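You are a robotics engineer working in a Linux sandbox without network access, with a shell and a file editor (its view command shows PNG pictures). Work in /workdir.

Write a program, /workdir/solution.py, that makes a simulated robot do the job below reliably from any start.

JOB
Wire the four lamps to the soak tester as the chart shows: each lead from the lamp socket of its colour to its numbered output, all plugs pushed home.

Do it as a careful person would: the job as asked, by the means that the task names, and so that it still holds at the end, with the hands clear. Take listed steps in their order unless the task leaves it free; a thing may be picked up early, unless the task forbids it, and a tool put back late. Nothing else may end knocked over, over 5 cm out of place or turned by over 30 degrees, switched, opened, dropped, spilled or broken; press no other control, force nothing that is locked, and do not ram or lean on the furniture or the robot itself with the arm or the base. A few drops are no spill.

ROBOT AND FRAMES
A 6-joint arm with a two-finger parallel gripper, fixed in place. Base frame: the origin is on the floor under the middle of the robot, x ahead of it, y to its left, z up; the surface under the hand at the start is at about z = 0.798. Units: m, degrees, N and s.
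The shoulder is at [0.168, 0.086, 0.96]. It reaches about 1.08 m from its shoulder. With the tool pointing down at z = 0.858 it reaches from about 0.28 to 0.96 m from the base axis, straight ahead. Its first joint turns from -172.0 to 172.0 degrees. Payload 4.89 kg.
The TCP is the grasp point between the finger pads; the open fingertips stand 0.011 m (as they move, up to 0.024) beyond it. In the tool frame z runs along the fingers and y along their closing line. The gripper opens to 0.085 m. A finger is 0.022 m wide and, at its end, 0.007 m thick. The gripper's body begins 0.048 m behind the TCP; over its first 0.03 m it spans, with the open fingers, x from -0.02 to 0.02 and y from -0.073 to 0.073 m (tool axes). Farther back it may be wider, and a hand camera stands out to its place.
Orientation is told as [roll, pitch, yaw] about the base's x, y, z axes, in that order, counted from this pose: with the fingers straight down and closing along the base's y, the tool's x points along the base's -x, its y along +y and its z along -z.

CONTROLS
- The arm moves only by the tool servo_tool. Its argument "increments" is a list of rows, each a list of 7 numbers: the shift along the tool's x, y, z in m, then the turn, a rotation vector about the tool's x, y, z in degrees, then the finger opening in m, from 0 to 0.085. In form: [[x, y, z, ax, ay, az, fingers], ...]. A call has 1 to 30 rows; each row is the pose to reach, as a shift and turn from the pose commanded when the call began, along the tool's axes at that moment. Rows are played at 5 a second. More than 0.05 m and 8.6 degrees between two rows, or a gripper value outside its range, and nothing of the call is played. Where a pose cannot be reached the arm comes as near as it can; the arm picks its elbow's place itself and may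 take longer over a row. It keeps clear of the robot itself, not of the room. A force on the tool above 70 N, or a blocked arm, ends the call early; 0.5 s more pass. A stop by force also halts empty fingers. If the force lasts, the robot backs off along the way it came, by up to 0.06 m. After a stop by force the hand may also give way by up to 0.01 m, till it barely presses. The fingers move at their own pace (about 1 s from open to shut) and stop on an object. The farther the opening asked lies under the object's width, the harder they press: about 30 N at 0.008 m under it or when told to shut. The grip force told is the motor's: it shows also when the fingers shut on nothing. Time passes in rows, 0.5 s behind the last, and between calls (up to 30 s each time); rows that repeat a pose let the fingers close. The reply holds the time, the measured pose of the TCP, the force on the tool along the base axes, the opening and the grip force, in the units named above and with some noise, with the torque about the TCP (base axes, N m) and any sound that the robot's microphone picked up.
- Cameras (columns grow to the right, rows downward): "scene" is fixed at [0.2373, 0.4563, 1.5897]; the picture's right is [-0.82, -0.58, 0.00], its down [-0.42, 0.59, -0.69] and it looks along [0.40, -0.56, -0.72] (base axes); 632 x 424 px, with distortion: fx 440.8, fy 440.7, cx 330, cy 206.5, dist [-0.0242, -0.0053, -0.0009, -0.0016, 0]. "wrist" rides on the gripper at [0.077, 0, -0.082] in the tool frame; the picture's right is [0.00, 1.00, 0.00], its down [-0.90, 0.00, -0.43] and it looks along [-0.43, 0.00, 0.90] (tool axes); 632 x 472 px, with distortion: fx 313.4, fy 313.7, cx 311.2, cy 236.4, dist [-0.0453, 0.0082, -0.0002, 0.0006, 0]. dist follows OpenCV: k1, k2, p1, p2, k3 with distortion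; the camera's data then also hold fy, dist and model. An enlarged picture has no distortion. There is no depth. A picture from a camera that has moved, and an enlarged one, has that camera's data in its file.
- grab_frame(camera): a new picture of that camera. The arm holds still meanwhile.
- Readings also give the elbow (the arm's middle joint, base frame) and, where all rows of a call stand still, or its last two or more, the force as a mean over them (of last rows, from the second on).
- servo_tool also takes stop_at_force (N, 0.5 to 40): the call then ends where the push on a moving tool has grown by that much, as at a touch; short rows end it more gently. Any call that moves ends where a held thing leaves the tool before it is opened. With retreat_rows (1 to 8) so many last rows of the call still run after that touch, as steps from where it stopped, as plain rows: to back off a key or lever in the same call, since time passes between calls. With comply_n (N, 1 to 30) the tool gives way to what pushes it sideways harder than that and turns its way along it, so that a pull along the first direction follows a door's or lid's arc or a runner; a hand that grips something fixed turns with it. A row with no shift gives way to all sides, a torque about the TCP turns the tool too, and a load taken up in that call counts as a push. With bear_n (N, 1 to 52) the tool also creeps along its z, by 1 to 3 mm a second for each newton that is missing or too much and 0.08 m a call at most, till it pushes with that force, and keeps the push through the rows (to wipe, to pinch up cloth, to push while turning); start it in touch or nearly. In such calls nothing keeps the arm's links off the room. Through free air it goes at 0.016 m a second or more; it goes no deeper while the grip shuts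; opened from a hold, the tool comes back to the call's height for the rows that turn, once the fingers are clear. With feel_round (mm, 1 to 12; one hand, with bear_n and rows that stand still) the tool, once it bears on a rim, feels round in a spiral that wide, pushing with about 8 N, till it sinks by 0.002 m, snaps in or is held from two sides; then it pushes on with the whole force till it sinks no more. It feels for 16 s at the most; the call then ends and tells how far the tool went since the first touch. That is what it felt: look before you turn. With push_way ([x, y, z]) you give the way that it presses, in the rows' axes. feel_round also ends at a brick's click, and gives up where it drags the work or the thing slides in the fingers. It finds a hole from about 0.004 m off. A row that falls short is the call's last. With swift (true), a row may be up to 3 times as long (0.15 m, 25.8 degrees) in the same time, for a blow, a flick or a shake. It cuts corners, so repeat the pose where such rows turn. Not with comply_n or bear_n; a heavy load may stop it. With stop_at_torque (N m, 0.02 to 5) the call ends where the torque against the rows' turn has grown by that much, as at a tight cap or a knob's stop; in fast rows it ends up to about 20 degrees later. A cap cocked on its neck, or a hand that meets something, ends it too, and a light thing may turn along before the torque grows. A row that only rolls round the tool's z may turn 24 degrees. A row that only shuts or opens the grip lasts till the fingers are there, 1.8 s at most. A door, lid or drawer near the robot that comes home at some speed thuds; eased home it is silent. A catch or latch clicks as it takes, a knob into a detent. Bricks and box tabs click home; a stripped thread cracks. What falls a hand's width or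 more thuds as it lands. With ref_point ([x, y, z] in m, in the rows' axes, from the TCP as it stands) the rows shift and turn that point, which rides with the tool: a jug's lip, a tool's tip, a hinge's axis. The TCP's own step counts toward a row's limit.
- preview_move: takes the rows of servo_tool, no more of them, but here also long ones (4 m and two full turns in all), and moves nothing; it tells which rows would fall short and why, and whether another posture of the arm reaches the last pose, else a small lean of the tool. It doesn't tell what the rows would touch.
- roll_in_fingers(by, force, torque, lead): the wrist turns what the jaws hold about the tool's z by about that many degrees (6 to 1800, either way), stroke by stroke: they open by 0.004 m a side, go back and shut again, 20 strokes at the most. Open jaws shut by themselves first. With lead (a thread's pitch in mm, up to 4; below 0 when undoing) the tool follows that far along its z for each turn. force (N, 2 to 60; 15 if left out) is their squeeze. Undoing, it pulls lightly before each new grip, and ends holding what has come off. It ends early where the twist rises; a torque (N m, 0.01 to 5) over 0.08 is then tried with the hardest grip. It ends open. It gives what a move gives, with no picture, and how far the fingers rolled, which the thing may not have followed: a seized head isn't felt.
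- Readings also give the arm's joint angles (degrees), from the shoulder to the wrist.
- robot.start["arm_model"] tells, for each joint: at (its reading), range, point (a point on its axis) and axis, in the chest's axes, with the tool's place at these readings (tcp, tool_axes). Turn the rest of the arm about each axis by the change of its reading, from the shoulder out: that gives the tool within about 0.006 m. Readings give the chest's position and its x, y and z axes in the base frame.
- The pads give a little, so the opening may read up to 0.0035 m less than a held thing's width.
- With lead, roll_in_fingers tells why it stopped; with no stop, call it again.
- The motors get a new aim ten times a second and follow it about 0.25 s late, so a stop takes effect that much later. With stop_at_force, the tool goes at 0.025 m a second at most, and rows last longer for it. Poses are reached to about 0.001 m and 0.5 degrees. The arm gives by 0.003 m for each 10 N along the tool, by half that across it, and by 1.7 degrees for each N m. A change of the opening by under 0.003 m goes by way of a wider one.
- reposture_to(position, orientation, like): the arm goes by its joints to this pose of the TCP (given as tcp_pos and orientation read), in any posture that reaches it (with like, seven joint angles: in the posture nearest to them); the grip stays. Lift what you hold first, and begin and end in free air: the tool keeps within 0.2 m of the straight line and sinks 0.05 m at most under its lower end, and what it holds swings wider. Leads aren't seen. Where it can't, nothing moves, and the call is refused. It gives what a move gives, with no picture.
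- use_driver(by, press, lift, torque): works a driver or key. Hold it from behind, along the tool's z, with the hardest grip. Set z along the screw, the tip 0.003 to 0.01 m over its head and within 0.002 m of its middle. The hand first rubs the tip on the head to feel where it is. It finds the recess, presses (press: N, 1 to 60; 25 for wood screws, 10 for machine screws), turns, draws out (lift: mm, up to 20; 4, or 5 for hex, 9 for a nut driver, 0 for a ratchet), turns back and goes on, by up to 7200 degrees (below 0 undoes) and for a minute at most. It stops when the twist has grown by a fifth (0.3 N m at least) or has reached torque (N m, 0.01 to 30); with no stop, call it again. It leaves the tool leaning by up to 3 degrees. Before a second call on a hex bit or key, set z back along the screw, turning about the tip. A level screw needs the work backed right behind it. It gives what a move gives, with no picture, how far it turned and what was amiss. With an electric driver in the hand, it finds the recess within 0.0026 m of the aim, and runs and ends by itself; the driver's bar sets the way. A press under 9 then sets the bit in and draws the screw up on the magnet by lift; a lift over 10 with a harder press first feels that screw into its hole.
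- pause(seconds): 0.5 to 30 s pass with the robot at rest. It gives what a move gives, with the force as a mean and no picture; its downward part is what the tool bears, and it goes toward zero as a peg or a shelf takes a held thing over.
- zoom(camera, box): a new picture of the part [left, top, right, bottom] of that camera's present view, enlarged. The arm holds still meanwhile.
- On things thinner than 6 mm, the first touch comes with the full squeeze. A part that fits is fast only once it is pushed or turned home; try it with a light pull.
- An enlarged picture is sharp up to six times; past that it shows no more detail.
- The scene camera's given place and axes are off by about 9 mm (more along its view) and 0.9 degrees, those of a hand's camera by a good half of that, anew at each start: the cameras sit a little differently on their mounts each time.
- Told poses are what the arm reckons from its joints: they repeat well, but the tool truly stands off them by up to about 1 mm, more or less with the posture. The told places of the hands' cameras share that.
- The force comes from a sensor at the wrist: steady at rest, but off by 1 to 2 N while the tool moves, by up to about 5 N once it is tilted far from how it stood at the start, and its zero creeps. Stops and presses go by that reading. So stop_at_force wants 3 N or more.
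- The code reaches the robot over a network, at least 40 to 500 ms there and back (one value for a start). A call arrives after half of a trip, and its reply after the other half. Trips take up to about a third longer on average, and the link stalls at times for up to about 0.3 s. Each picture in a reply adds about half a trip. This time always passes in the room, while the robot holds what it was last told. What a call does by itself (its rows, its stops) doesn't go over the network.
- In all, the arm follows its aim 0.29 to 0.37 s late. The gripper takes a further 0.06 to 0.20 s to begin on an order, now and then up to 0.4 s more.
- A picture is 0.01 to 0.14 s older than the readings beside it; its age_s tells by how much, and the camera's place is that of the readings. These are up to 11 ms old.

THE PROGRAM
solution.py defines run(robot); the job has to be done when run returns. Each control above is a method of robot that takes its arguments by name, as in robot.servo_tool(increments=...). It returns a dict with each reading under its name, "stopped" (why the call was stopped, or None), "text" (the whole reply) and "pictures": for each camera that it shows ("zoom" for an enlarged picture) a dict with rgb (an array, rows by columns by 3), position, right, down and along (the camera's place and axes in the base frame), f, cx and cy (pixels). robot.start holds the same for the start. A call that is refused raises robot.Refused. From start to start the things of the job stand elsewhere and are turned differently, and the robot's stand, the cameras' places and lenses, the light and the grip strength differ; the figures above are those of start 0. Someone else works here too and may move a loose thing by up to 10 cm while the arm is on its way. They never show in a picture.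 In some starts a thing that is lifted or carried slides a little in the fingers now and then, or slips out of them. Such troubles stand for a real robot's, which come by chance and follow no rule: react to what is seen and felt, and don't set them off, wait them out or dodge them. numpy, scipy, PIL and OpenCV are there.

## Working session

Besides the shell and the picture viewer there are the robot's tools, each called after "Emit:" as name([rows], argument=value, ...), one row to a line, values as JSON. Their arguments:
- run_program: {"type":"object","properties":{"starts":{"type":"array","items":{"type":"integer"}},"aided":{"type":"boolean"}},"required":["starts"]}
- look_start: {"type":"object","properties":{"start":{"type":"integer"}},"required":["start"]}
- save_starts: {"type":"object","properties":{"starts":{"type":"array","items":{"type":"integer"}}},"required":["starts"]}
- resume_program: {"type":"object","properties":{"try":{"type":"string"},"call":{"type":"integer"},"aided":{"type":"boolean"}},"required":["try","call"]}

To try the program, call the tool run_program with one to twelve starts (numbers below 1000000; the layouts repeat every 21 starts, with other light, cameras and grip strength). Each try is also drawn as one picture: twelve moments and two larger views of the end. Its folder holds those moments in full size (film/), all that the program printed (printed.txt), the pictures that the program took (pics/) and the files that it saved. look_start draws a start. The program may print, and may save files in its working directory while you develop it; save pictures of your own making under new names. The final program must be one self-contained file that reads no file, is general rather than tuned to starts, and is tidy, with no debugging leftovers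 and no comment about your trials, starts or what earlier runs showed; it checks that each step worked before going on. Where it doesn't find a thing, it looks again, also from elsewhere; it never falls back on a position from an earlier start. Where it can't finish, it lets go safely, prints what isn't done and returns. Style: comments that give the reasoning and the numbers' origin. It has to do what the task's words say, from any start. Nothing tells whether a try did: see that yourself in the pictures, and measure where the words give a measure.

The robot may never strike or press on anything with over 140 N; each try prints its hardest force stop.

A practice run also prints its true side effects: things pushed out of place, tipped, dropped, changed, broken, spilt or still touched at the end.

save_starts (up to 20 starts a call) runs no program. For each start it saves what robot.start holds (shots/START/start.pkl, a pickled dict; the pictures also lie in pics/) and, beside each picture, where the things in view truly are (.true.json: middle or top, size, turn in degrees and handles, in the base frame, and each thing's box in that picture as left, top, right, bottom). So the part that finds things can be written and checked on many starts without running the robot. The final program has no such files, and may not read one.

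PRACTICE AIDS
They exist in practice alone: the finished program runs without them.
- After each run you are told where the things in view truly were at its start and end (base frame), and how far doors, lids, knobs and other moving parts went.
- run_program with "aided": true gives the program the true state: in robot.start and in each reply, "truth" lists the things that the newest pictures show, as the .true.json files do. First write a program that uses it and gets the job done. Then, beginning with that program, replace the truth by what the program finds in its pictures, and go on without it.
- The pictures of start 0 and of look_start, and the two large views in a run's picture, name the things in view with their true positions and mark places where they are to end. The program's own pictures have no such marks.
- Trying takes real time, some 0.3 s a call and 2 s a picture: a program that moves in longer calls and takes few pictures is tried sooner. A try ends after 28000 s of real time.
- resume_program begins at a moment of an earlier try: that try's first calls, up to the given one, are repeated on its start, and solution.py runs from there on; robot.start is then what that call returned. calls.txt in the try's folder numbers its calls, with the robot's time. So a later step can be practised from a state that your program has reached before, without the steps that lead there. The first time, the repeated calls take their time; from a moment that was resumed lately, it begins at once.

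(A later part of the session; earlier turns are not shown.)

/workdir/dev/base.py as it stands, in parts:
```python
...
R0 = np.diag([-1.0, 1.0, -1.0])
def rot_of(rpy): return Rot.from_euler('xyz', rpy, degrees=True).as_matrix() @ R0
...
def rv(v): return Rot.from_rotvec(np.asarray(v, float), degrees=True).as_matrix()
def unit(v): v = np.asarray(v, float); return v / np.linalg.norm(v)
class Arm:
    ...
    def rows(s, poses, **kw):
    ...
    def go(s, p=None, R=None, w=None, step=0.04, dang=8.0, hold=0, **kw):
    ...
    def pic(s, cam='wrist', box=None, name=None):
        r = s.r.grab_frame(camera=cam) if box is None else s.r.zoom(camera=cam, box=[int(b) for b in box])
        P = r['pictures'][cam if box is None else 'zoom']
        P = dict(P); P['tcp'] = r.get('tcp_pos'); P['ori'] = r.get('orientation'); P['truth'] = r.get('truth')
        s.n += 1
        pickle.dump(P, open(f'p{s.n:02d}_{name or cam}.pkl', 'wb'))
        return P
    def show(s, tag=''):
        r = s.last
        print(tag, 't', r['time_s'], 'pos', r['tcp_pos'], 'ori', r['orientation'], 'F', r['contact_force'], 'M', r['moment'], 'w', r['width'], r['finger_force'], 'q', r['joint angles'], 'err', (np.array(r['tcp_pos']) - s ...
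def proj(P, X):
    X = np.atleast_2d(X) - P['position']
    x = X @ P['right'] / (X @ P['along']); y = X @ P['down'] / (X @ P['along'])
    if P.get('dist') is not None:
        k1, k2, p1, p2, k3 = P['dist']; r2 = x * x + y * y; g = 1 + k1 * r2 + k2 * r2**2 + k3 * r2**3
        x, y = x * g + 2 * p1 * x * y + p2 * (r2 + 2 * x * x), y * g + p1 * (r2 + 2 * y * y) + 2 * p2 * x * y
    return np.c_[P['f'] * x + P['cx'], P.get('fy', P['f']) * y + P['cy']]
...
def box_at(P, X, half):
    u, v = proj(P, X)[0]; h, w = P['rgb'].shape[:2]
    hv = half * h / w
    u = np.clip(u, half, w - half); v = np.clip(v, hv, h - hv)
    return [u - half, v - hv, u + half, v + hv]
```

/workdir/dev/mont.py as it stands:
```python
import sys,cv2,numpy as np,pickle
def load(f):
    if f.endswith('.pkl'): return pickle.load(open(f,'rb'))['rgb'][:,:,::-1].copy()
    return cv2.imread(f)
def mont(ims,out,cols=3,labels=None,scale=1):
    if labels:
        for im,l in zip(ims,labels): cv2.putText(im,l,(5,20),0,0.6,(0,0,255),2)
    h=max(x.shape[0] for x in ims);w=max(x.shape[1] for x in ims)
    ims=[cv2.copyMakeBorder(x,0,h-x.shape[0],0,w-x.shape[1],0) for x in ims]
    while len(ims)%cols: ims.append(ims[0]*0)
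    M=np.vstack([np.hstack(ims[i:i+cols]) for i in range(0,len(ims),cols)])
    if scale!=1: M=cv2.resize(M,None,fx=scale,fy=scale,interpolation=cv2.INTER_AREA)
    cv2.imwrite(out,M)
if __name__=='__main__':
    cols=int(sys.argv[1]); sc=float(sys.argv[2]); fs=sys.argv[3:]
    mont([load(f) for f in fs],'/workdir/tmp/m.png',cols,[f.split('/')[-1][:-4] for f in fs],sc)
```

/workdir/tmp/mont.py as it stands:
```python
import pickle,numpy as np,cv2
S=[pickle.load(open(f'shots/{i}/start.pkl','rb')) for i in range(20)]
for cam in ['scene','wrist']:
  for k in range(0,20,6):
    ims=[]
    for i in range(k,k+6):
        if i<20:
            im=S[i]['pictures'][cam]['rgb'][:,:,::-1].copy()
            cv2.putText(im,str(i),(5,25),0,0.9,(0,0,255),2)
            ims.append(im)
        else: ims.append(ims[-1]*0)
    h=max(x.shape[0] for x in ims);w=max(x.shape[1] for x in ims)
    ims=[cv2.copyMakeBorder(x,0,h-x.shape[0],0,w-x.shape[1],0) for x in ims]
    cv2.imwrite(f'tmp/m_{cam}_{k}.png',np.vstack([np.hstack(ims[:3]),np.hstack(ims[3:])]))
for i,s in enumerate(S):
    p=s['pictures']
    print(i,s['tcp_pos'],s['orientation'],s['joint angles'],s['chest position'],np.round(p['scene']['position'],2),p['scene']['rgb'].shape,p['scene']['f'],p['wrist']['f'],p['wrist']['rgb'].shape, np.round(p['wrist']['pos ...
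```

```bash
cd /workdir; cat >> dev/base.py <<'E'
UP=np.array([0,0,1.0])
def dirv(a): return np.array([np.cos(np.radians(a)),np.sin(np.radians(a)),0])
def pickR(p,th):
    t=np.radians(th); z=p*np.cos(t)-UP*np.sin(t); x=p*np.sin(t)+UP*np.cos(t); return np.c_[x,np.cross(z,x),z]
def insR(h,th):
    t=np.radians(th); z=h*np.sin(t)-UP*np.cos(t); x=-UP*np.sin(t)-h*np.cos(t); return np.c_[x,np.cross(z,x),z]
def plugs(r): return [(t['name'][0],t['centre'],t['yaw'],t['tilt']) for t in (r.get('truth') or []) if 'plug' in t['name']]
E
cat > dev/e3.py <<'E'
def run(robot):
    a = Arm(robot); S=robot.start['pictures']['scene']
    def snap(X,half=90,name='s'): return a.pic('scene',box=box_at(S,X,half),name=name)
    th=30
    c=np.array([0.394,0.115,0.7468]); p=dirv(-178); R=pickR(p,th)
    corner=c+p*(-0.001); corner[2]=0.7393+0.0012
    tcp=corner-R@[-0.011,0,0.0235]
    a.go([0.45,0.115,1.0],R0,w=0.03)
    a.go(tcp+[0,0,0.08],R); a.show('above')
    a.go(tcp+[0,0,0.02],hold=2); a.pic(name='pre')
    a.go(tcp,step=0.005,hold=2); a.show('down')
    a.go(w=0.0,hold=2); a.show('grip'); a.pic(name='grip'); snap(c,60)
    ct=a.R.T@(c-a.p); pt=a.R.T@p; print(ct,pt)
    a.go(tcp+[0.03,0,0.12],step=0.02); snap(c+[0.1,0,0.05]); a.show()
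    a.go(tcp+[0.15,0,0.33],step=0.02,hold=3); snap(a.p-[0,0,0.13],110); a.show()
    P=a.pic(name='held'); a.pic(box=box_at(P,a.p+a.R@ct,53),name='heldz')
    Ri=insR(dirv(68),th)
    a.go([0.44,-0.05,1.12],Ri,step=0.02,dang=5,hold=3); snap(a.p-[0,0,0.13],110); a.show()
    T=np.array([0.6742,-0.049,0.8004]); tip=ct+pt*0.023
    a.go([0.44,-0.05,1.03],step=0.01); snap([0.5,-0.05,0.9],110)
    a.go([0.53,-0.05,0.97],step=0.015); snap([0.55,-0.05,0.88],110)
    a.go([0.62,-0.05,0.90],step=0.015); snap([0.55,-0.05,0.85],110)
    a.go(T+[0,0,0.006]-Ri@tip,step=0.01,hold=2); snap([0.6,-0.05,0.85],110); a.show('over')
    P=a.pic(name='over'); a.pic(box=box_at(P,T,53),name='overz')
    for k in range(10):
        a.go(a.p-[0,0,0.002],hold=1); a.show(f'in{k}')
        print([l for l in a.last['text'].split('\n') if 'sound' in l or 'click' in l])
        if a.last['contact_force'][2]>25: break
    a.pic(box=box_at(P,T,53),name='inz')
    a.go(w=0.03,hold=2); a.show('open')
    a.go(a.p-a.R[:,2]*0.06,step=0.02); a.pic(name='after'); 
    a.go([0.5,-0.25,1.05],R0); P=snap([0.58,-0.05,0.82],90); a.pic(name='end'); print(plugs(P))
E
cat dev/base.py dev/e3.py > solution.py
```

```text
(no output)
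```

Emit:
run_program(starts=[0], aided=true)

```text
start 0: the program ran to its end; ended at 62 s after 44 calls; force stops 0; side effects: none; picture: runs/005_start0/film.png
truly, at the start (base frame, m): orange test lead middle [0.624, 0.036, 0.743]; orange plug middle [0.477, 0.023, 0.747], turned -79.0 degrees; orange plug middle [0.77, 0.027, 0.747], turned -95.0 degrees; blue test lead middle [0.605, -0.558, 0.743]; blue plug middle [0.458, -0.551, 0.747], turned -93.0 degrees; orange test lead middle [0.532, 0.064, 0.743]; orange plug middle [0.388, 0.059, 0.747], turned -87.0 degrees; orange plug middle [0.676, 0.067, 0.747], turned -89.0 degrees; blue test lead middle [0.663, -0.628, 0.743]; blue plug middle [0.52, -0.609, 0.747], turned -97.0 degrees; blue plug middle [0.806, -0.644, 0.747], turned -95.0 degrees; orange test lead middle [0.54, 0.122, 0.743]; orange plug middle [0.394, 0.115, 0.747], turned -88.0 degrees; orange plug middle [0.687, 0.127, 0.747], turned -88.0 degrees; blue test lead middle [0.571, -0.627, 0.745]; blue plug middle [0.426, -0.644, 0.747], turned -88.0 degrees
truly, at the end (base frame, m): orange test lead middle [0.624, 0.036, 0.743]; orange plug middle [0.477, 0.03, 0.748], turned -84.0 degrees; orange plug middle [0.77, 0.028, 0.747], turned -95.0 degrees; blue test lead middle [0.605, -0.558, 0.743]; blue plug middle [0.458, -0.551, 0.747], turned -93.0 degrees; blue plug middle [0.751, -0.564, 0.747], turned -95.0 degrees; orange test lead middle [0.532, 0.064, 0.743]; orange plug middle [0.388, 0.059, 0.747], turned -87.0 degrees; orange plug middle [0.676, 0.067, 0.747], turned -89.0 degrees; blue test lead middle [0.663, -0.628, 0.743]; blue plug middle [0.52, -0.609, 0.747], turned -97.0 degrees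; blue plug middle [0.806, -0.644, 0.747], turned -95.0 degrees; orange test lead middle [0.65, 0.007, 0.791]; orange plug middle [0.675, -0.05, 0.813], turned -12.0 degrees; orange plug middle [0.539, 0.026, 0.748], turned -82.0 degrees; blue test lead middle [0.571, -0.627, 0.745]
15] w 0.015 29.3 q [-30.4, 27.4, 0.0, 107.3, 129.9, 60.3, -99.5] err [-0.3898  0.1858  0.1484]
[]
in1 t 43.1 pos [0.6686, -0.0625, 0.8414] ori [0.1, -30.0, 67.8] F [-2.1, 0.8, -1.9] M [0.03, -0.29, -0.16] w 0.015 29.7 q [-30.4, 27.6, 0.0, 107.4, 130.2, 60.3, -99.5] err [0.0102 0.3858 0.1484]
[]
in2 t 44.4 pos [0.6685, -0.0627, 0.8392] ori [0.1, -30.0, 67.8] F [-1.9, 0.6, -1.7] M [0.03, -0.27, -0.14] w 0.015 29.8 q [-30.4, 27.9, 0.0, 107.4, 130.5, 60.3, -99.5] err [-0.0898  0.1858 -0.0516]
[]
in3 t 45.7 pos [0.6694, -0.0627, 0.8383] ori [-0.3, -30.1, 67.9] F [1.2, 0.4, 0.0] M [-0.01, -0.39, -0.18] w 0.015 29.7 q [-30.4, 28.0, 0.0, 107.5, 131.0, 60.2, -99.5] err [0.8102 0.1858 1.0484]
[]
in4 t 47.0 pos [0.6691, -0.063, 0.8367] ori [-0.4, -30.2, 68.0] F [1.6, 1.0, 1.2] M [0.05, -0.48, -0.23] w 0.015 30.0 q [-30.5, 28.1, 0.0, 107.7, 131.3, 60.1, -99.5] err [ 0.5102 -0.1142  1.4484]
[]
in5 t 48.3 pos [0.6694, -0.0629, 0.8356] ori [-0.4, -30.3, 68.0] F [1.7, 1.3, 2.6] M [0.07, -0.5, -0.22] w 0.015 29.7 q [-30.5, 28.2, 0.0, 107.7, 131.5, 60.0, -99.6] err [ 0.8102 -0.0142  2.3484]
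[]
in6 t 49.5 pos [0.6694, -0.063, 0.8346] ori [-0.4, -30.4, 68.0] F [0.9, 1.5, 4.7] M [0.1, -0.53, -0.22] w 0.015 29.4 q [-30.5, 28.4, 0.0, 107.7, 131.6, 59.9, -99.6] err [ 0.8102 -0.1142  3.3484]
[]
in7 t 50.8 pos [0.6692, -0.063, 0.8335] ori [-0.4, -30.5, 68.0] F [0.6, 1.9, 7.8] M [0.15, -0.45, -0.19] w 0.015 30.1 q [-30.6, 28.5, 0.0, 107.7, 131.7, 59.8, -99.7] err [ 0.6102 -0.1142  4.2484]
[]
in8 t 52.1 pos [0.6696, -0.0631, 0.8313] ori [-0.3, -30.5, 68.0] F [0.4, 2.1, 6.8] M [0.16, -0.46, -0.19] w 0.015 29.7 q [-30.6, 28.8, 0.0, 107.8, 132.0, 59.8, -99.7] err [ 1.0102 -0.2142  4.0484]
[]
in9 t 53.4 pos [0.6692, -0.0629, 0.8292] ori [-0.3, -30.5, 68.0] F [0.0, 1.9, 7.1] M [0.18, -0.43, -0.17] w 0.015 29.3 q [-30.6, 29.0, 0.0, 107.9, 132.2, 59.9, -99.7] err [ 0.6102 -0.0142  3.9484]
[]
open t 56.1 pos [0.6692, -0.0629, 0.8292] ori [-0.3, -30.5, 68.0] F [-1.9, 0.9, -1.7] M [0.0, -0.26, -0.12] w 0.0296 0.0 q [-30.6, 29.0, 0.0, 107.9, 132.2, 59.8, -99.7] err [ 0.6102 -0.0142  3.9484]
[('o', [0.477, 0.03, 0.748], -84.0, 90), ('o', [0.77, 0.028, 0.747], -95.0, 90), ('b', [0.458, -0.551, 0.747], -93.0, 90), ('o', [0.388, 0.059, 0.747], -87.0, 90), ('o', [0.676, 0.067, 0.747], -89.0, 90), ('b', [0.52, -0.609, 0.747], -97.0, 90), ('b', [0.806, -0.644, 0.747], -95.0, 90), ('o', [0.675, -0.05, 0.813], -12.0, 0), ('o', [0.539, 0.026, 0.748], -82.0, 90), ('b', [0.426, -0.644, 0.747], -88.0, 90)]
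```

```bash
cd /workdir/runs/005_start0; head -8 printed.txt | cut -c1-220; ls *.pkl | tr '\n' ' '; python3 ../../dev/mont.py 4 0.75 p0[2-57-9]*.pkl p1[0-9]*.pkl
```

```text
above t 5.7 pos [0.4094, 0.1154, 0.8424] ori [-0.2, 60.0, 2.0] F [3.5, -2.4, 3.5] M [0.26, -0.19, -0.34] w 0.0303 0.0 q [-1.1, 31.7, 0.0, 102.1, 73.9, 92.9, -1.5] err [-0.4419 -0.1532  0.6237]
down t 10.0 pos [0.4095, 0.1161, 0.7618] ori [-0.2, 59.9, 2.0] F [3.2, -2.5, 3.7] M [0.25, -0.2, -0.34] w 0.0303 0.0 q [-1.0, 40.1, 0.0, 103.5, 83.7, 92.8, -1.5] err [-0.3419  0.5468  0.0237]
grip t 12.1 pos [0.4094, 0.1161, 0.7618] ori [-0.2, 59.9, 2.0] F [3.1, -2.3, 3.5] M [0.25, -0.18, -0.31] w 0.015 29.8 q [-1.0, 40.1, 0.0, 103.5, 83.7, 92.8, -1.5] err [-0.4419  0.5468  0.0237]
[-0.005  -0.      0.0212] [0.5   0.    0.866]
 t 15.1 pos [0.4394, 0.1159, 0.8821] ori [-0.2, 59.9, 2.0] F [2.9, -2.3, 3.1] M [0.27, -0.15, -0.34] w 0.015 29.9 q [-1.0, 31.3, 0.0, 95.1, 66.6, 92.8, -1.5] err [-0.4419  0.3468  0.3237]
 t 19.6 pos [0.5595, 0.116, 1.0916] ori [-0.2, 59.9, 2.0] F [3.4, -2.2, 3.1] M [0.22, -0.17, -0.28] w 0.015 29.8 q [-0.8, 38.5, 0.0, 50.4, 29.1, 92.6, -1.4] err [-0.3419  0.4468 -0.1763]
 t 27.4 pos [0.44, -0.0494, 1.1203] ori [0.1, -29.7, 67.7] F [-1.7, 0.9, -2.3] M [0.01, -0.27, -0.16] w 0.015 29.8 q [-46.8, -19.7, 0.0, 110.6, 77.6, 63.3, -117.7] err [0.  0.6 0.3]
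over t 39.5 pos [0.6681, -0.062, 0.8452] ori [0.1, -30.0, 67.8] F [-2.1, 0.7, -2.0] M [0.02, -0.27, -0.13] w 0.015 29.9 q [-30.4, 27.2, 0.0, 107.3, 129.7, 60.3, -99.5] err [-0.4898  0.8858 -0.0516]
p01_pre.pkl p02_grip.pkl p03_s.pkl p04_s.pkl p05_s.pkl p06_held.pkl p07_heldz.pkl p08_s.pkl p09_s.pkl p10_s.pkl p11_s.pkl p12_s.pkl p13_over.pkl p14_overz.pkl p15_inz.pkl p16_after.pkl p17_s.pkl p18_end.pkl 
```

View /workdir/tmp/m.png

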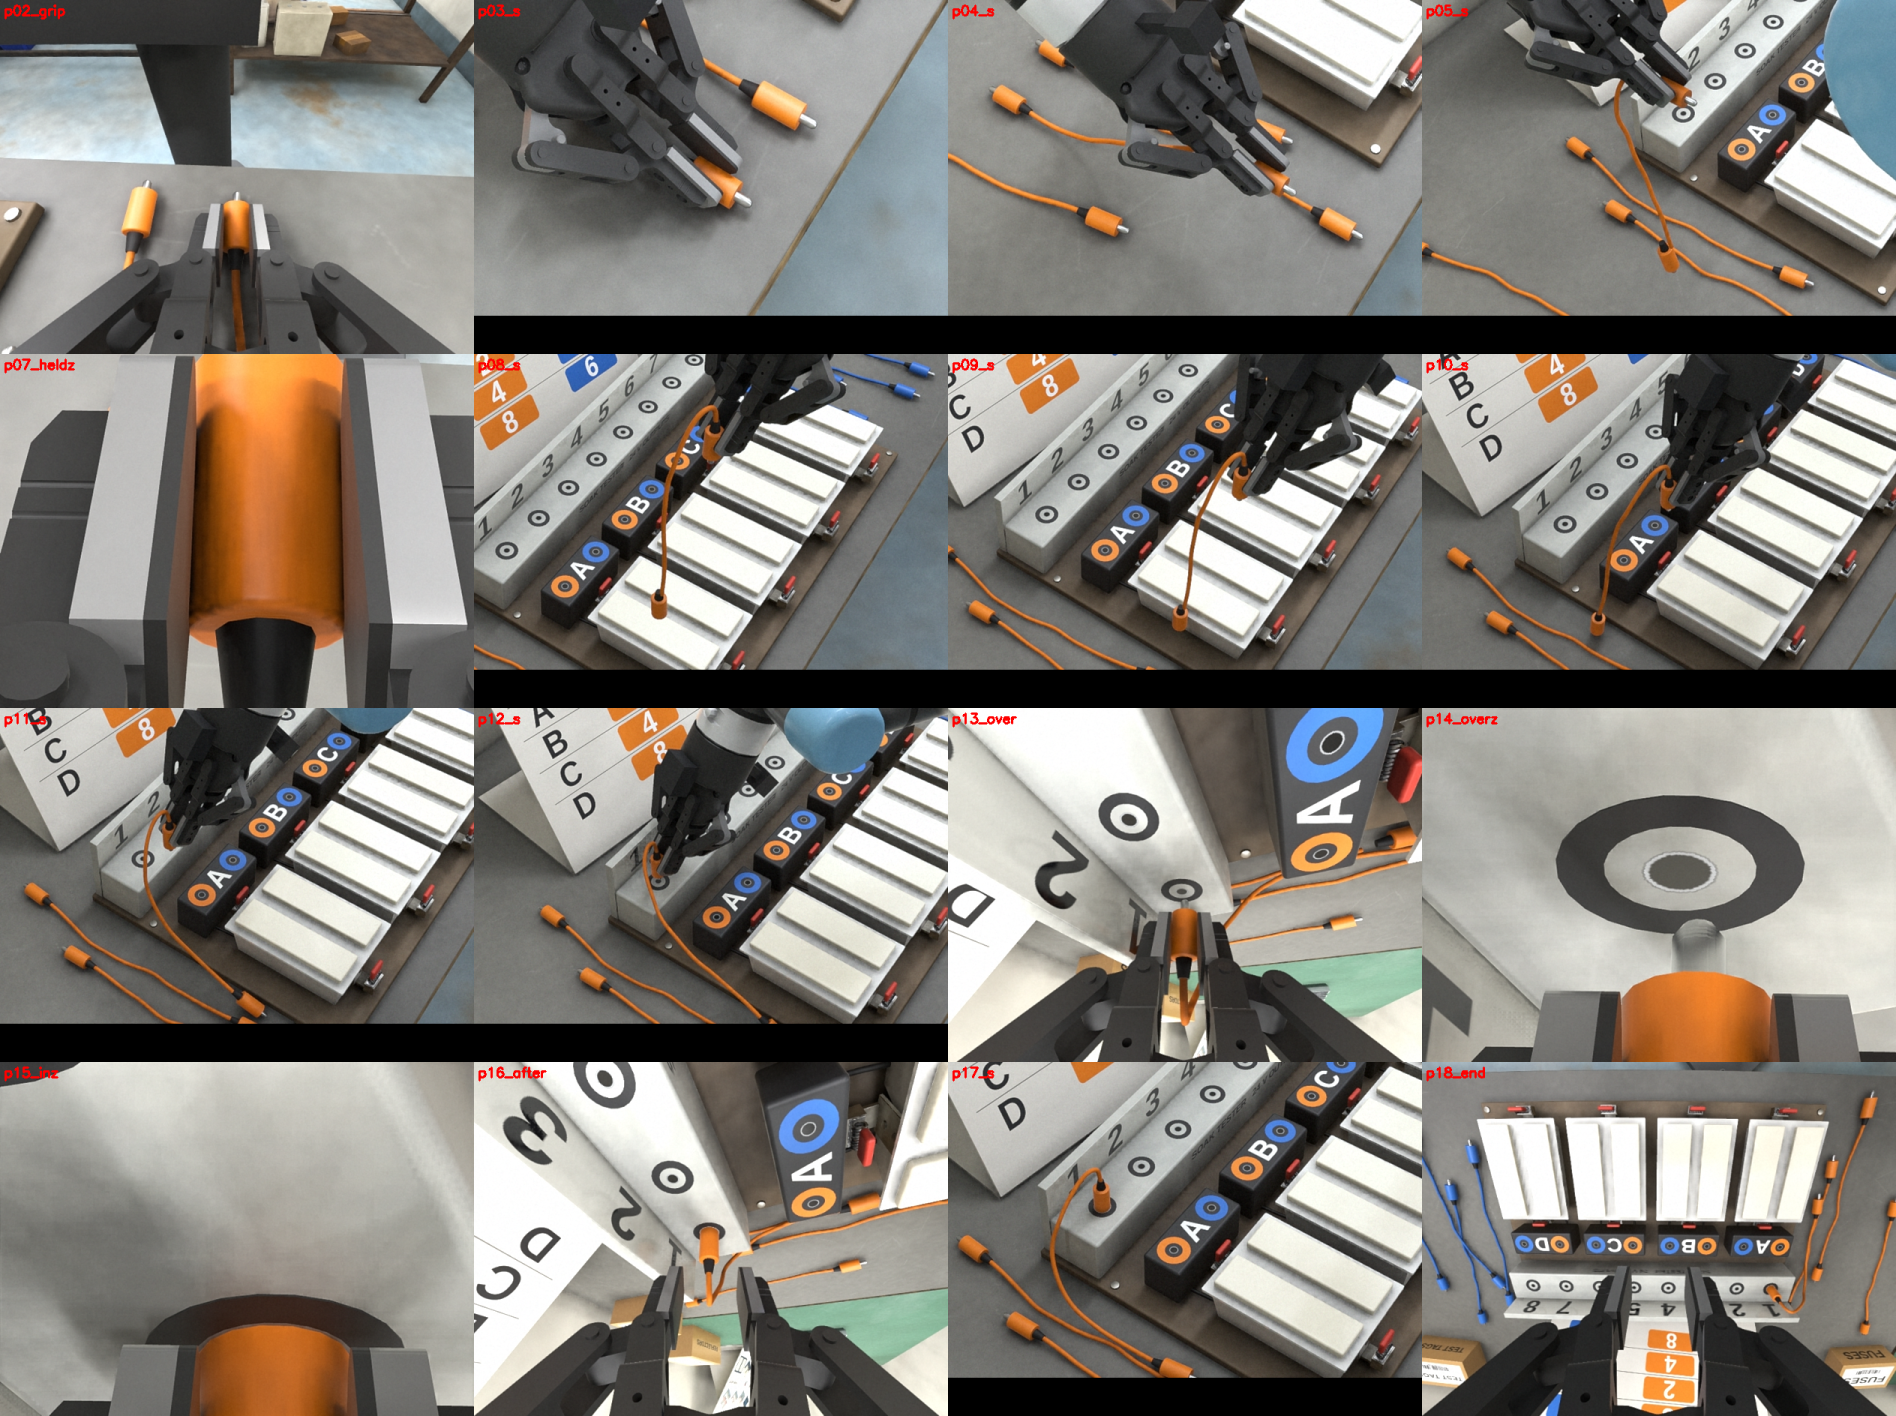

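```bash
cd /workdir; cat >> dev/base.py <<'E'
def path(a, wps, ref=np.zeros(3), step=0.03, dang=7.0, hold=0, **kw):
    """waypoints (point, R) for the tool point ref"""
    poses=[]; c=a.p+a.R@ref; R=a.R
    for c2,R2 in wps:
        c2=np.asarray(c2,float); d=Rot.from_matrix(R.T@R2).as_rotvec(degrees=True)
        n=int(max(1,np.ceil(np.linalg.norm(c2-c)/step),np.ceil(np.linalg.norm(d)/dang)))
        for k in range(1,n+1):
            Rk=R@rv(d*k/n); poses.append((c+(c2-c)*k/n-Rk@ref,Rk,a.w))
        c,R=c2,R2
    poses+=[poses[-1]]*hold
    for i in range(0,len(poses),22):
        r=a.rows(poses[i:i+22],**kw)
        if r['stopped']: break
    return r
E
cat > dev/e4.py <<'E'
def run(robot):
    a = Arm(robot); S=robot.start['pictures']['scene']
    O=np.array([0.5943,-0.2591,0])
    def snap(X,half=90,name='s'):
        P=a.pic('scene',box=box_at(S,X,half),name=name); print(a.n,name,'hand',a.p-O,[(np.array(p[1])-O,p[2],p[3]) for p in plugs(P) if p[1][2]>0.76]); return P
    def pick(c,p,th,zt):
        R=pickR(p,th); corner=c+p*(-0.001 if th<35 else -0.004); corner[2]=zt+0.001
        tcp=corner-R@[-0.011,0,0.0235]
        a.go(tcp+[0,0,0.10],R,w=0.03); a.go(tcp+[0,0,0.02]); a.go(tcp,step=0.007,hold=1); a.show('down')
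        a.go(w=0.0,hold=1); a.show('grip')
        return a.R.T@(c-a.p), a.R.T@p
    def insert(T,Ri,tip):
        path(a,[(T+[0,0,0.004],Ri)],tip,step=0.01,hold=2)
        a.go(a.p+(a.p-a.last['tcp_pos'])*[1,1,0],hold=1); a.show('over')
        a.pic(name='over')
        a.go(a.p-[0,0,0.024],step=0.003,stop_at_force=18); a.show('in'); print('tip',(a.last['tcp_pos']+rot_of(a.last['orientation'])@tip-T)*1000)
        a.go(w=0.03,hold=1)
        a.go(a.p-a.R[:,2]*0.05+a.R[:,0]*0.0,step=0.02); a.go(a.p+[0,0,0.12])
    col=lambda k: 0.21-0.06*(k-1)
    for c,ang,k,j,strip in [([0.394,0.115],-178,4,5,0.034),([0.541,0.166],-168,5,4,-0.086)]:
        th=32
        a.go([0.5,0.1,1.05],R0)
        ct,pt=pick(np.array([*c,0.7468]),dirv(ang),th,0.7393); tip=ct+pt*0.023
        T=O+[0.08,col(k),0.8002]; L=O+[-0.165,strip,0.798]; u=unit((T-L)*[1,1,0]); ax=np.cross(UP,u)
        Ri=insR(dirv(75),th); tl=lambda t: rv(-ax*t)@Ri
        c0=a.p+a.R@ct
        path(a,[(c0+[0.02,0,0.08],a.R),(c0+[0.10,0,0.36],a.R)],ct)
        Rm=rv([0,0,75-ang-180])@a.R
        top=L+u*0.055+[0,0,0.30]
        path(a,[((c0+[0.1,0,0.36]+top)/2,Rm),(top,tl(45))],ct,hold=5); a.show('top'); snap(top-[0,0,0.13],110,'hang')
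        a.pic(name='hang')
        path(a,[(L+u*0.06+[0,0,0.255],tl(45)),(L+u*0.13+[0,0,0.2],tl(45))],ct,step=0.015); snap(L+[0.1,0,0.08],100,'lay1')
        path(a,[(T+[0,0,0.11]-u*0.02,tl(25))],ct,step=0.015); snap(L+[0.1,0,0.08],100,'lay2')
        path(a,[(T+[0,0,0.05],tl(0))],ct,step=0.015); snap(L+[0.1,0,0.08],100,'lay3')
        insert(T,Ri,tip)
        a.go(L+[0.08,0,0.2],R0); P=a.pic(name='loose'); snap(L+[0.1,0,0.03],70,'loose')
        q=[p for p in plugs(P) if p[1][2]>0.79 and p[3]>30]; print(q)
        if not q: return
        c=np.array(q[0][1]); p=dirv(q[0][2]-90); p*=-np.sign(p[0])
        ct,pt=pick(c,p,45,0.798); tip=ct+pt*0.023; snap(L+[0.1,0,0.03],70,'pick2')
        T=O+[0,col(j),0.7954]; Ri=insR(dirv(0),45)
        path(a,[(c+[0.03,0,0.06],a.R),(T+[-0.04,0,0.08],Ri),(T+[0,0,0.05],Ri)],ct,step=0.02); snap(T+[0,0,0.05],70,'turn2')
        insert(T,Ri,tip)
        a.go(T+[-0.05,0.1,0.25],R0); a.pic(name='done'); snap(T+[0,0,0.05],70,'done')
E
cat dev/base.py dev/e4.py > solution.py
```

```text
(no output)
```

Emit:
run_program(starts=[0], aided=true)

```text
start 0: the program ran to its end; ended at 140 s after 86 calls; force stops 1, the hardest at 85 N; side effects: none; picture: runs/006_start0/film.png
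truly, at the start (base frame, m): orange test lead middle [0.624, 0.036, 0.743]; orange plug middle [0.477, 0.023, 0.747], turned -79.0 degrees; orange plug middle [0.77, 0.027, 0.747], turned -95.0 degrees; blue test lead middle [0.605, -0.558, 0.743]; blue plug middle [0.458, -0.551, 0.747], turned -93.0 degrees; orange test lead middle [0.532, 0.064, 0.743]; orange plug middle [0.388, 0.059, 0.747], turned -87.0 degrees; orange plug middle [0.676, 0.067, 0.747], turned -89.0 degrees; blue test lead middle [0.663, -0.628, 0.743]; blue plug middle [0.52, -0.609, 0.747], turned -97.0 degrees; blue plug middle [0.806, -0.644, 0.747], turned -95.0 degrees; orange test lead middle [0.54, 0.122, 0.743]; orange plug middle [0.394, 0.115, 0.747], turned -88.0 degrees; orange plug middle [0.687, 0.127, 0.747], turned -88.0 degrees; blue test lead middle [0.571, -0.627, 0.745]; blue plug middle [0.426, -0.644, 0.747], turned -88.0 degrees
truly, at the end (base frame, m): orange test lead middle [0.624, 0.036, 0.743]; orange plug middle [0.477, 0.023, 0.747], turned -79.0 degrees; orange plug middle [0.77, 0.027, 0.747], turned -95.0 degrees; blue test lead middle [0.605, -0.558, 0.743]; blue plug middle [0.458, -0.551, 0.747], turned -93.0 degrees; orange test lead middle [0.532, 0.064, 0.743]; orange plug middle [0.388, 0.059, 0.747], turned -87.0 degrees; orange plug middle [0.676, 0.067, 0.747], turned -89.0 degrees; blue test lead middle [0.663, -0.628, 0.743]; blue plug middle [0.52, -0.609, 0.747], turned -97.0 degrees; blue plug middle [0.806, -0.644, 0.747], turned -95.0 degrees; orange test lead middle [0.638, -0.197, 0.877]; orange plug middle [0.675, -0.23, 0.813], turned -8.0 degrees; orange plug middle [0.595, -0.23, 0.813], turned 26.0 degrees; blue test lead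 middle [0.571, -0.627, 0.745]; blue plug middle [0.426, -0.644, 0.747], turned -88.0 degrees
, (array([-0.0793,  0.0001,  0.809 ]), 145.0, 88)]
17 lay2 hand [ 0.051  -0.0505  0.9209] [(array([0.0807, 0.0291, 0.813 ]), -8.0, 1), (array([-0.0783, -0.0009,  0.809 ]), 147.0, 88)]
18 lay3 hand [ 0.076  -0.0448  0.8653] [(array([0.0807, 0.0291, 0.813 ]), -8.0, 1), (array([-0.0773, -0.0009,  0.809 ]), 147.0, 89)]
STOP stopped in row 2: the force on the tool passed its limit at 85 N (the readings are from after the stop); the commanded pose is now the measured one
over t 102.0 pos [0.6344, -0.3275, 0.8201] ori [3.6, -23.3, 70.6] F [-10.1, 3.6, 6.0] M [0.15, -0.15, 0.03] w 0.015 29.7 q [-48.2, 39.0, 0.0, 85.6, 109.5, 71.6, -122.1] err [0.  0.1 0. ]
STOP stopped in row 5: the force on the tool changed by as much as was asked; the commanded pose now lies on the row's line, as far along as the tool got
in t 104.1 pos [0.6343, -0.3275, 0.8201] ori [3.5, -23.3, 70.5] F [-6.7, 0.9, 2.6] M [0.17, -0.16, -0.03] w 0.015 30.4 q [-48.2, 38.9, 0.0, 85.8, 109.8, 71.6, -121.9] err [0. 0. 0.]
tip [-39.2167 -28.7978 -20.0039]
21 loose hand [-0.085 -0.086  0.998] [(array([0.0807, 0.0291, 0.813 ]), -8.0, 1), (array([-0.0773, -0.0009,  0.809 ]), 146.0, 89)]
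[('o', [0.517, -0.26, 0.809], 146.0, 89)]
down t 118.4 pos [0.5265, -0.2512, 0.8268] ori [-0.1, 45.5, 56.0] F [1.9, -6.1, 15.6] M [0.38, 0.38, -0.18] w 0.0296 0.0 q [-24.3, 31.2, 0.0, 111.3, 132.9, 134.8, -76.4] err [ 2.3206 -1.8439  3.4048]
grip t 120.5 pos [0.5262, -0.2503, 0.8233] ori [-0.6, 45.2, 55.8] F [2.8, -3.4, 6.2] M [0.41, 0.07, -0.25] w 0.015 28.7 q [-24.4, 31.3, 0.0, 111.8, 134.2, 134.5, -76.8] err [ 2.0206 -0.9439 -0.0952]
22 pick2 hand [-0.0701  0.0097  0.8234] [(array([0.0807, 0.0291, 0.813 ]), -8.0, 1), (array([-0.0733, -0.0009,  0.809 ]), 143.0, 89)]
23 turn2 hand [-0.0144  0.03    0.8582] [(array([0.0807, 0.0291, 0.813 ]), -8.0, 1), (array([0.0017, 0.0291, 0.846 ]), 28.0, 1)]
over t 129.6 pos [0.5794, -0.2287, 0.8346] ori [-0.1, -45.1, 0.1] F [-2.4, 3.1, -1.2] M [-0.25, -0.39, -0.3] w 0.0143 29.8 q [-52.1, 29.1, 0.0, 135.7, 196.5, 56.1, -42.3] err [ 1.6904 -0.1    -0.6388]
STOP stopped in row 6: the held thing left the tool; the commanded pose is now the measured one
in t 131.9 pos [0.5801, -0.2292, 0.8243] ori [-0.4, -45.4, 0.4] F [-2.1, 2.6, -2.5] M [-0.27, -0.38, -0.3] w 0.0143 29.6 q [-52.1, 31.3, 0.0, 135.7, 199.0, 55.9, -42.2] err [0. 0. 0.]
tip [ 0.4458 -0.2457 -6.8369]
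26 done hand [-0.05    0.13    1.0454] [(array([0.0807, 0.0291, 0.813 ]), -8.0, 1), (array([0.0007, 0.0291, 0.813 ]), 26.0, 1)]
```

```bash
cd /workdir/runs/006_start0; head -24 printed.txt | cut -c1-230; ls *.pkl | tr '\n' ' '; python3 ../../dev/mont.py 4 0.75 p0[1-57-9]*.pkl p1[2-46-8]*.pkl p22*.pkl p26*.pkl
```

```text
down t 8.7 pos [0.4087, 0.1157, 0.7622] ori [0.1, 57.9, 2.3] F [3.2, -2.5, 3.3] M [0.24, -0.15, -0.34] w 0.0299 0.1 q [-1.1, 38.7, 0.0, 105.0, 85.9, 92.8, -1.8] err [-0.3908  0.173   0.1184]
grip t 10.6 pos [0.4088, 0.1157, 0.7622] ori [0.1, 57.9, 2.3] F [3.2, -2.3, 3.5] M [0.23, -0.17, -0.31] w 0.015 30.0 q [-1.1, 38.7, 0.0, 105.0, 85.9, 92.8, -1.8] err [-0.2908  0.173   0.1184]
top t 21.2 pos [0.4711, -0.2372, 1.107] ori [-51.8, -30.6, 103.2] F [-4.3, 3.7, -3.1] M [-0.08, -0.63, -0.63] w 0.015 29.8 q [-73.7, -8.1, 0.0, 112.8, 77.7, 36.7, -175.6] err [0.3508 3.4022 0.9486]
1 hang hand [-0.1236  0.0185  1.1061] [(array([-0.1093,  0.0361,  1.098 ]), -9.0, 43), (array([-0.1533,  0.0671,  0.882 ]), 88.0, 4)]
3 lay1 hand [-0.0486  0.0173  1.0061] [(array([-0.0363,  0.0311,  0.997 ]), -9.0, 44), (array([-0.1333,  0.0811,  0.824 ]), 97.0, 40)]
4 lay2 hand [0.05   0.0157 0.9223] [(array([0.0567, 0.0261, 0.908 ]), -8.0, 24), (array([-0.1513,  0.0731,  0.817 ]), 99.0, 75)]
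5 lay3 hand [0.076  0.0152 0.8653] [(array([0.0757, 0.0241, 0.847 ]), -7.0, 3), (array([-0.1463,  0.0731,  0.814 ]), 95.0, 88)]
over t 33.5 pos [0.67, -0.2438, 0.8397] ori [0.7, -30.3, 74.0] F [-2.0, 0.2, -2.0] M [0.11, -0.27, -0.12] w 0.015 29.4 q [-43.3, 36.5, 0.0, 88.6, 109.4, 63.8, -121.2] err [-4.6896 -5.4782 -2.6   ]
STOP stopped in row 9: the force on the tool changed by as much as was asked; the commanded pose now lies on the row's line, as far along as the tool got
in t 36.4 pos [0.6713, -0.2441, 0.8285] ori [0.7, -31.0, 74.0] F [-1.7, 0.8, -0.8] M [0.11, -0.37, -0.14] w 0.015 30.0 q [-43.4, 37.7, 0.0, 88.6, 110.2, 63.2, -121.5] err [0. 0. 0.]
tip [  0.5533  -0.8172 -10.0583]
8 loose hand [-0.085  0.034  0.998] [(array([0.0807, 0.0291, 0.813 ]), -8.0, 1), (array([-0.1463,  0.0741,  0.814 ]), 99.0, 90)]
[('o', [0.448, -0.185, 0.814], 99.0, 90)]
down t 49.6 pos [0.4603, -0.183, 0.8299] ori [-0.2, 45.9, 8.9] F [-0.5, -1.7, 25.5] M [0.48, 0.34, -0.28] w 0.0299 1.2 q [-28.3, 30.0, 0.0, 102.8, 93.4, 115.9, -27.8] err [-0.3808 -0.0084  6.5048]
grip t 51.9 pos [0.4608, -0.1807, 0.8307] ori [-0.1, 46.0, 8.8] F [1.7, 5.2, 26.5] M [0.47, 0.24, -0.36] w 0.015 28.8 q [-28.1, 30.0, 0.0, 102.6, 93.1, 115.7, -27.5] err [0.1192 2.2916 7.3048]
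9 pick2 hand [-0.1336  0.0761  0.8234] [(array([0.0807, 0.0291, 0.813 ]), -8.0, 1), (array([-0.1463,  0.0761,  0.813 ]), 99.0, 90)]
10 turn2 hand [-0.0094 -0.03    0.8582] [(array([0.0807, 0.0291, 0.813 ]), -8.0, 1), (array([ 0.0067, -0.0299,  0.847 ]), 88.0, 1)]
over t 60.6 pos [0.585, -0.2892, 0.836] ori [-0.9, -44.7, 0.4] F [-2.3, 2.8, -1.1] M [-0.27, -0.34, -0.26] w 0.015 29.1 q [-56.0, 30.3, 0.0, 129.6, 189.5, 54.8, -46.4] err [-1.3096  0.5     0.7612]
STOP stopped in row 7: the force on the tool changed by as much as was asked; the commanded pose now lies on the row's line, as far along as the tool got
in t 63.1 pos [0.5848, -0.2893, 0.8299] ori [-1.2, -45.3, 0.8] F [-1.8, 3.6, 0.8] M [-0.3, -0.42, -0.31] w 0.015 28.5 q [-56.2, 31.6, 0.0, 129.8, 191.3, 54.2, -46.7] err [0. 0. 0.]
tip [ 0.0861 -0.7361 -1.2842]
13 done hand [-0.05    0.07    1.0454] [(array([0.0807, 0.0291, 0.813 ]), -8.0, 1), (array([-0.0793,  0.0001,  0.809 ]), 145.0, 88)]
down t 78.7 pos [0.5556, 0.1687, 0.7639] ori [0.7, 58.5, 12.4] F [3.5, -2.6, 3.6] M [0.33, -0.15, -0.41] w 0.0303 0.1 q [6.2, 54.7, 0.0, 71.3, 67.5, 94.6, -3.3] err [-0.17   -0.4395  1.8184]
grip t 80.4 pos [0.5556, 0.1687, 0.7639] ori [0.7, 58.5, 12.4] F [3.3, -2.2, 3.9] M [0.31, -0.18, -0.37] w 0.015 29.9 q [6.2, 54.7, 0.0, 71.3, 67.6, 94.6, -3.3] err [-0.17   -0.4395  1.8184]
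p01_hang.pkl p02_hang.pkl p03_lay1.pkl p04_lay2.pkl p05_lay3.pkl p06_over.pkl p07_loose.pkl p08_loose.pkl p09_pick2.pkl p10_turn2.pkl p11_over.pkl p12_done.pkl p13_done.pkl p14_hang.pkl p15_hang.pkl p16_lay1.pkl p17_lay2.pkl p18_lay3.pkl p19_over.pkl p20_loose.pkl p21_loose.pkl p22_pick2.pkl p23_turn2.pkl p24_over.pkl p25_done.pkl p26_done.pkl 
```

View /workdir/tmp/m.png

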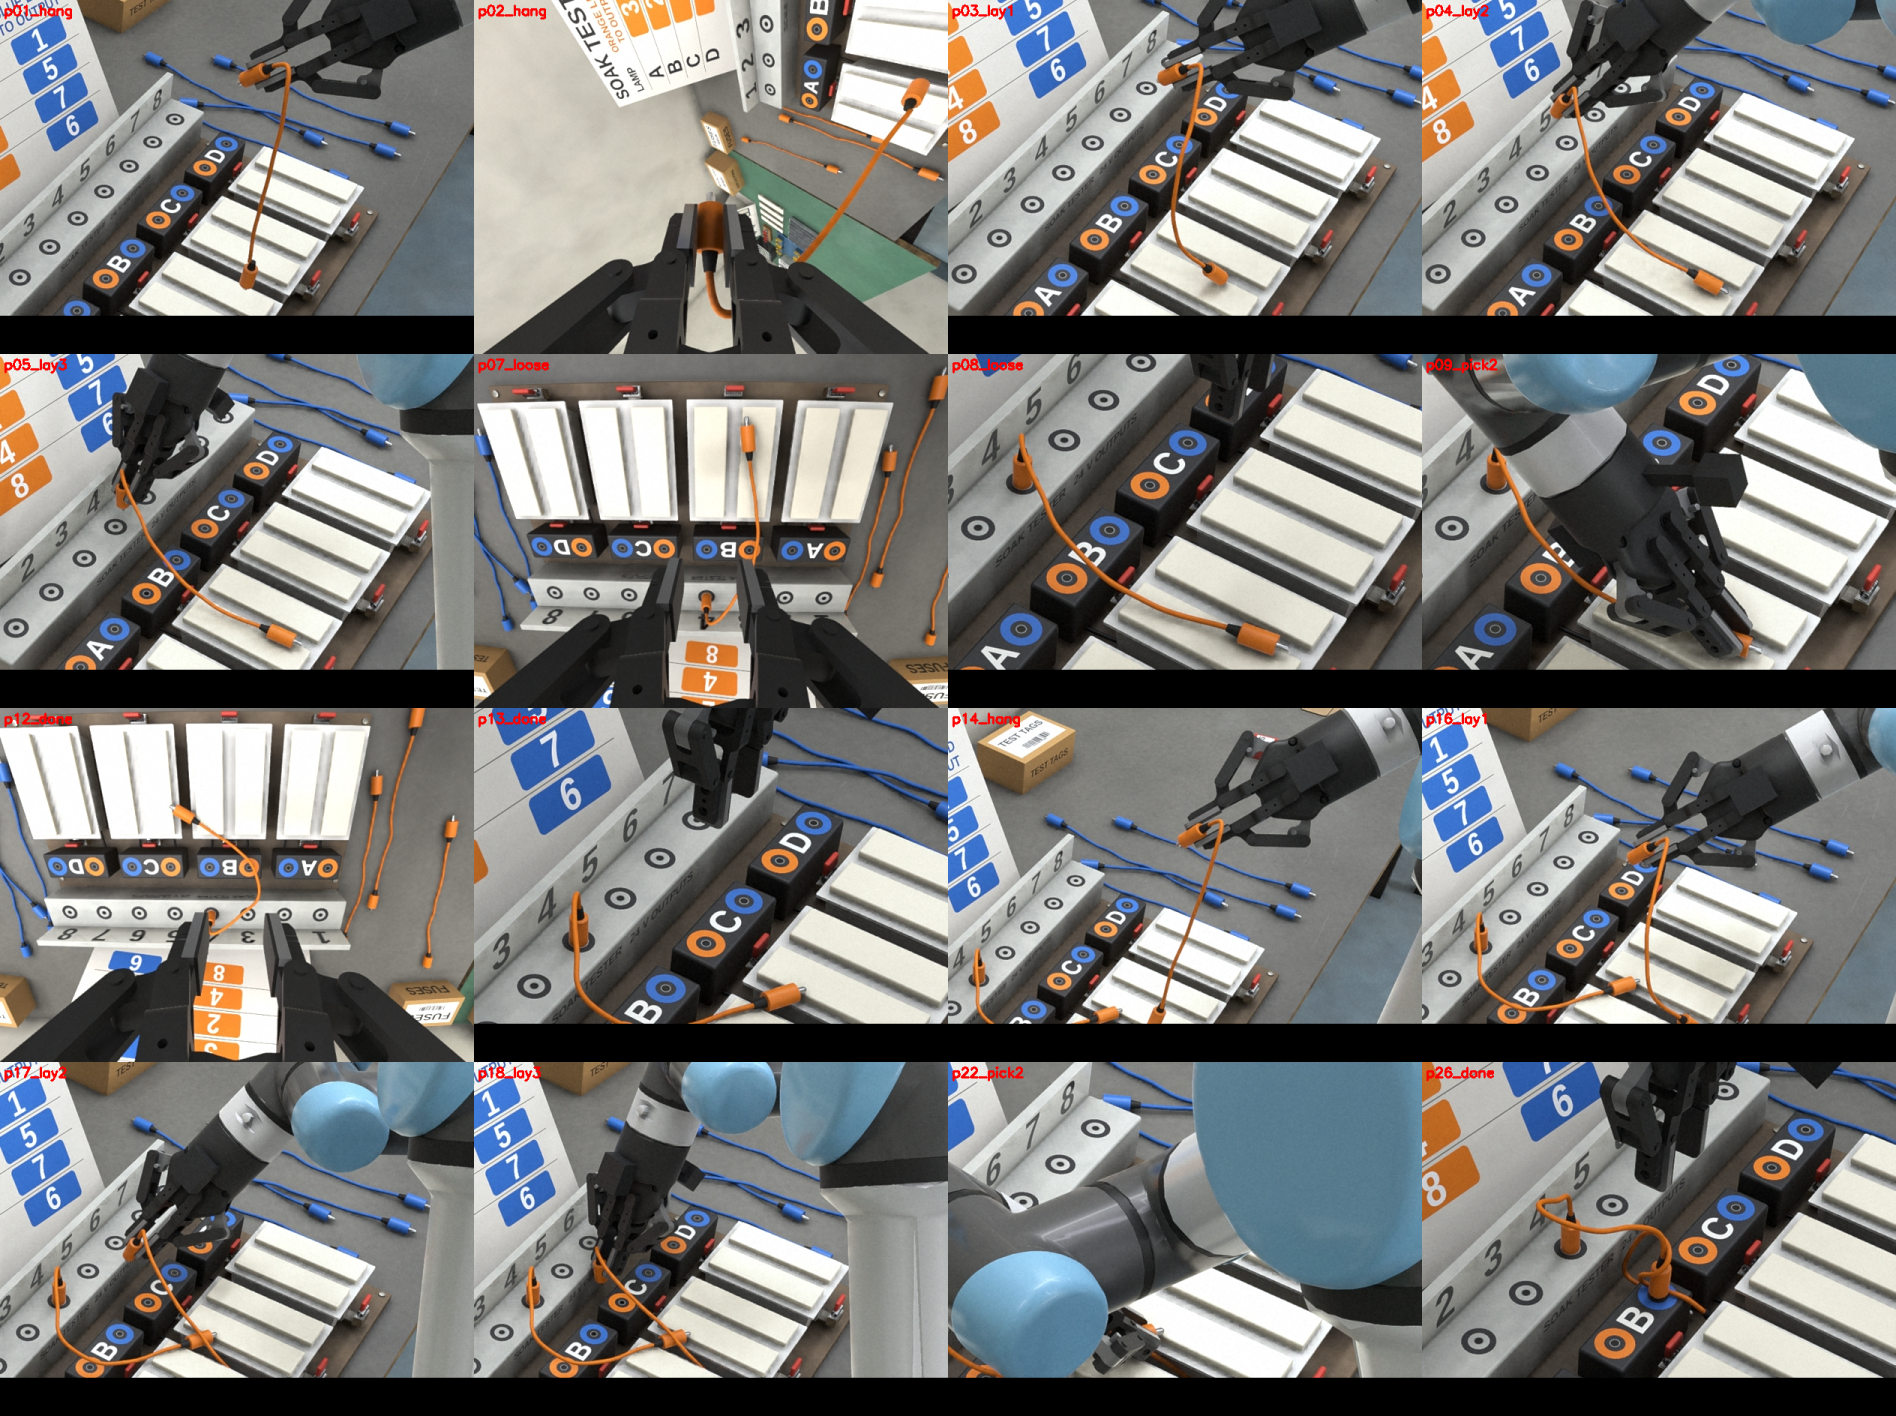

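```bash
cd /workdir; cat > tmp/t4.py <<'E'
import sys,glob; sys.path.insert(0,'dev')
from base import *
import mont
x,X=pickle.load(open('tmp/cal0.pkl','rb'))
def fix(P,x=x):
    C=np.c_[P['right'],P['down'],P['along']]; Q=dict(P); C2=C@rv(x[3:6])
    Q['position']=P['position']+C@x[:3]; Q['right'],Q['down'],Q['along']=C2.T; return Q
Ps=[fix(pickle.load(open(f,'rb'))) for f in sorted(glob.glob('runs/004_start0/p*cal.pkl'))]
O=np.array([0.5943,-0.2591,0])
def box(im,P,lo,hi,c,s):
    pts=np.array([[a,b,hi[2]] for a,b in[(lo[0],lo[1]),(hi[0],lo[1]),(hi[0],hi[1]),(lo[0],hi[1])]])+O
    q=np.vstack([np.linspace(pts[i],pts[(i+1)%4],8) for i in range(4)])
    cv2.polylines(im,[np.int32(((proj(P,q)+.5)*s-.5)*16)],True,c,1,cv2.LINE_AA,4)
ims=[]
for i in (5,4):
    P=Ps[i]; s=1.5; im=cv2.resize(P['rgb'][:,:,::-1],None,fx=s,fy=s,interpolation=cv2.INTER_CUBIC)
    for y in (.18,.06,-.06,-.18):
        box(im,P,[-.185,y-.0515,0],[-.045,y+.0515,.7985],(0,0,255),s)
        for d in (-.025,.025): box(im,P,[-.180,y+d-.0175,0],[-.050,y+d+.0175,.8065],(0,160,0),s)
        box(im,P,[-.018,y-.049,0],[.018,y+.049,.7954],(0,255,255),s)
    box(im,P,[.055,-.245,0],[.11,.245,.8002],(255,0,255),s)
    box(im,P,[.107,-.245,0],[.113,.245,.842],(255,0,0),s)
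    box(im,P,[-.215,-.25,0],[.115,.25,.7495],(255,255,0),s)
    ims.append(im)
mont.mont(ims,'tmp/m.png',2)
E
python3 tmp/t4.py; grep -n "" runs/006_start0/calls.txt | sed -n 8,14p; ls runs/006_start0/film | head -20
```

```text
8:8 21.2 s servo_tool
9:9 21.4 s zoom
10:10 21.8 s grab_frame
11:11 24.8 s servo_tool
12:12 25.0 s zoom
13:13 27.8 s servo_tool
14:14 28.0 s zoom
00_0s.png
01_14s.png
02_25s.png
03_36s.png
04_50s.png
05_63s.png
06_76s.png
07_89s.png
08_99s.png
09_112s.png
10_126s.png
11_140s.png
```

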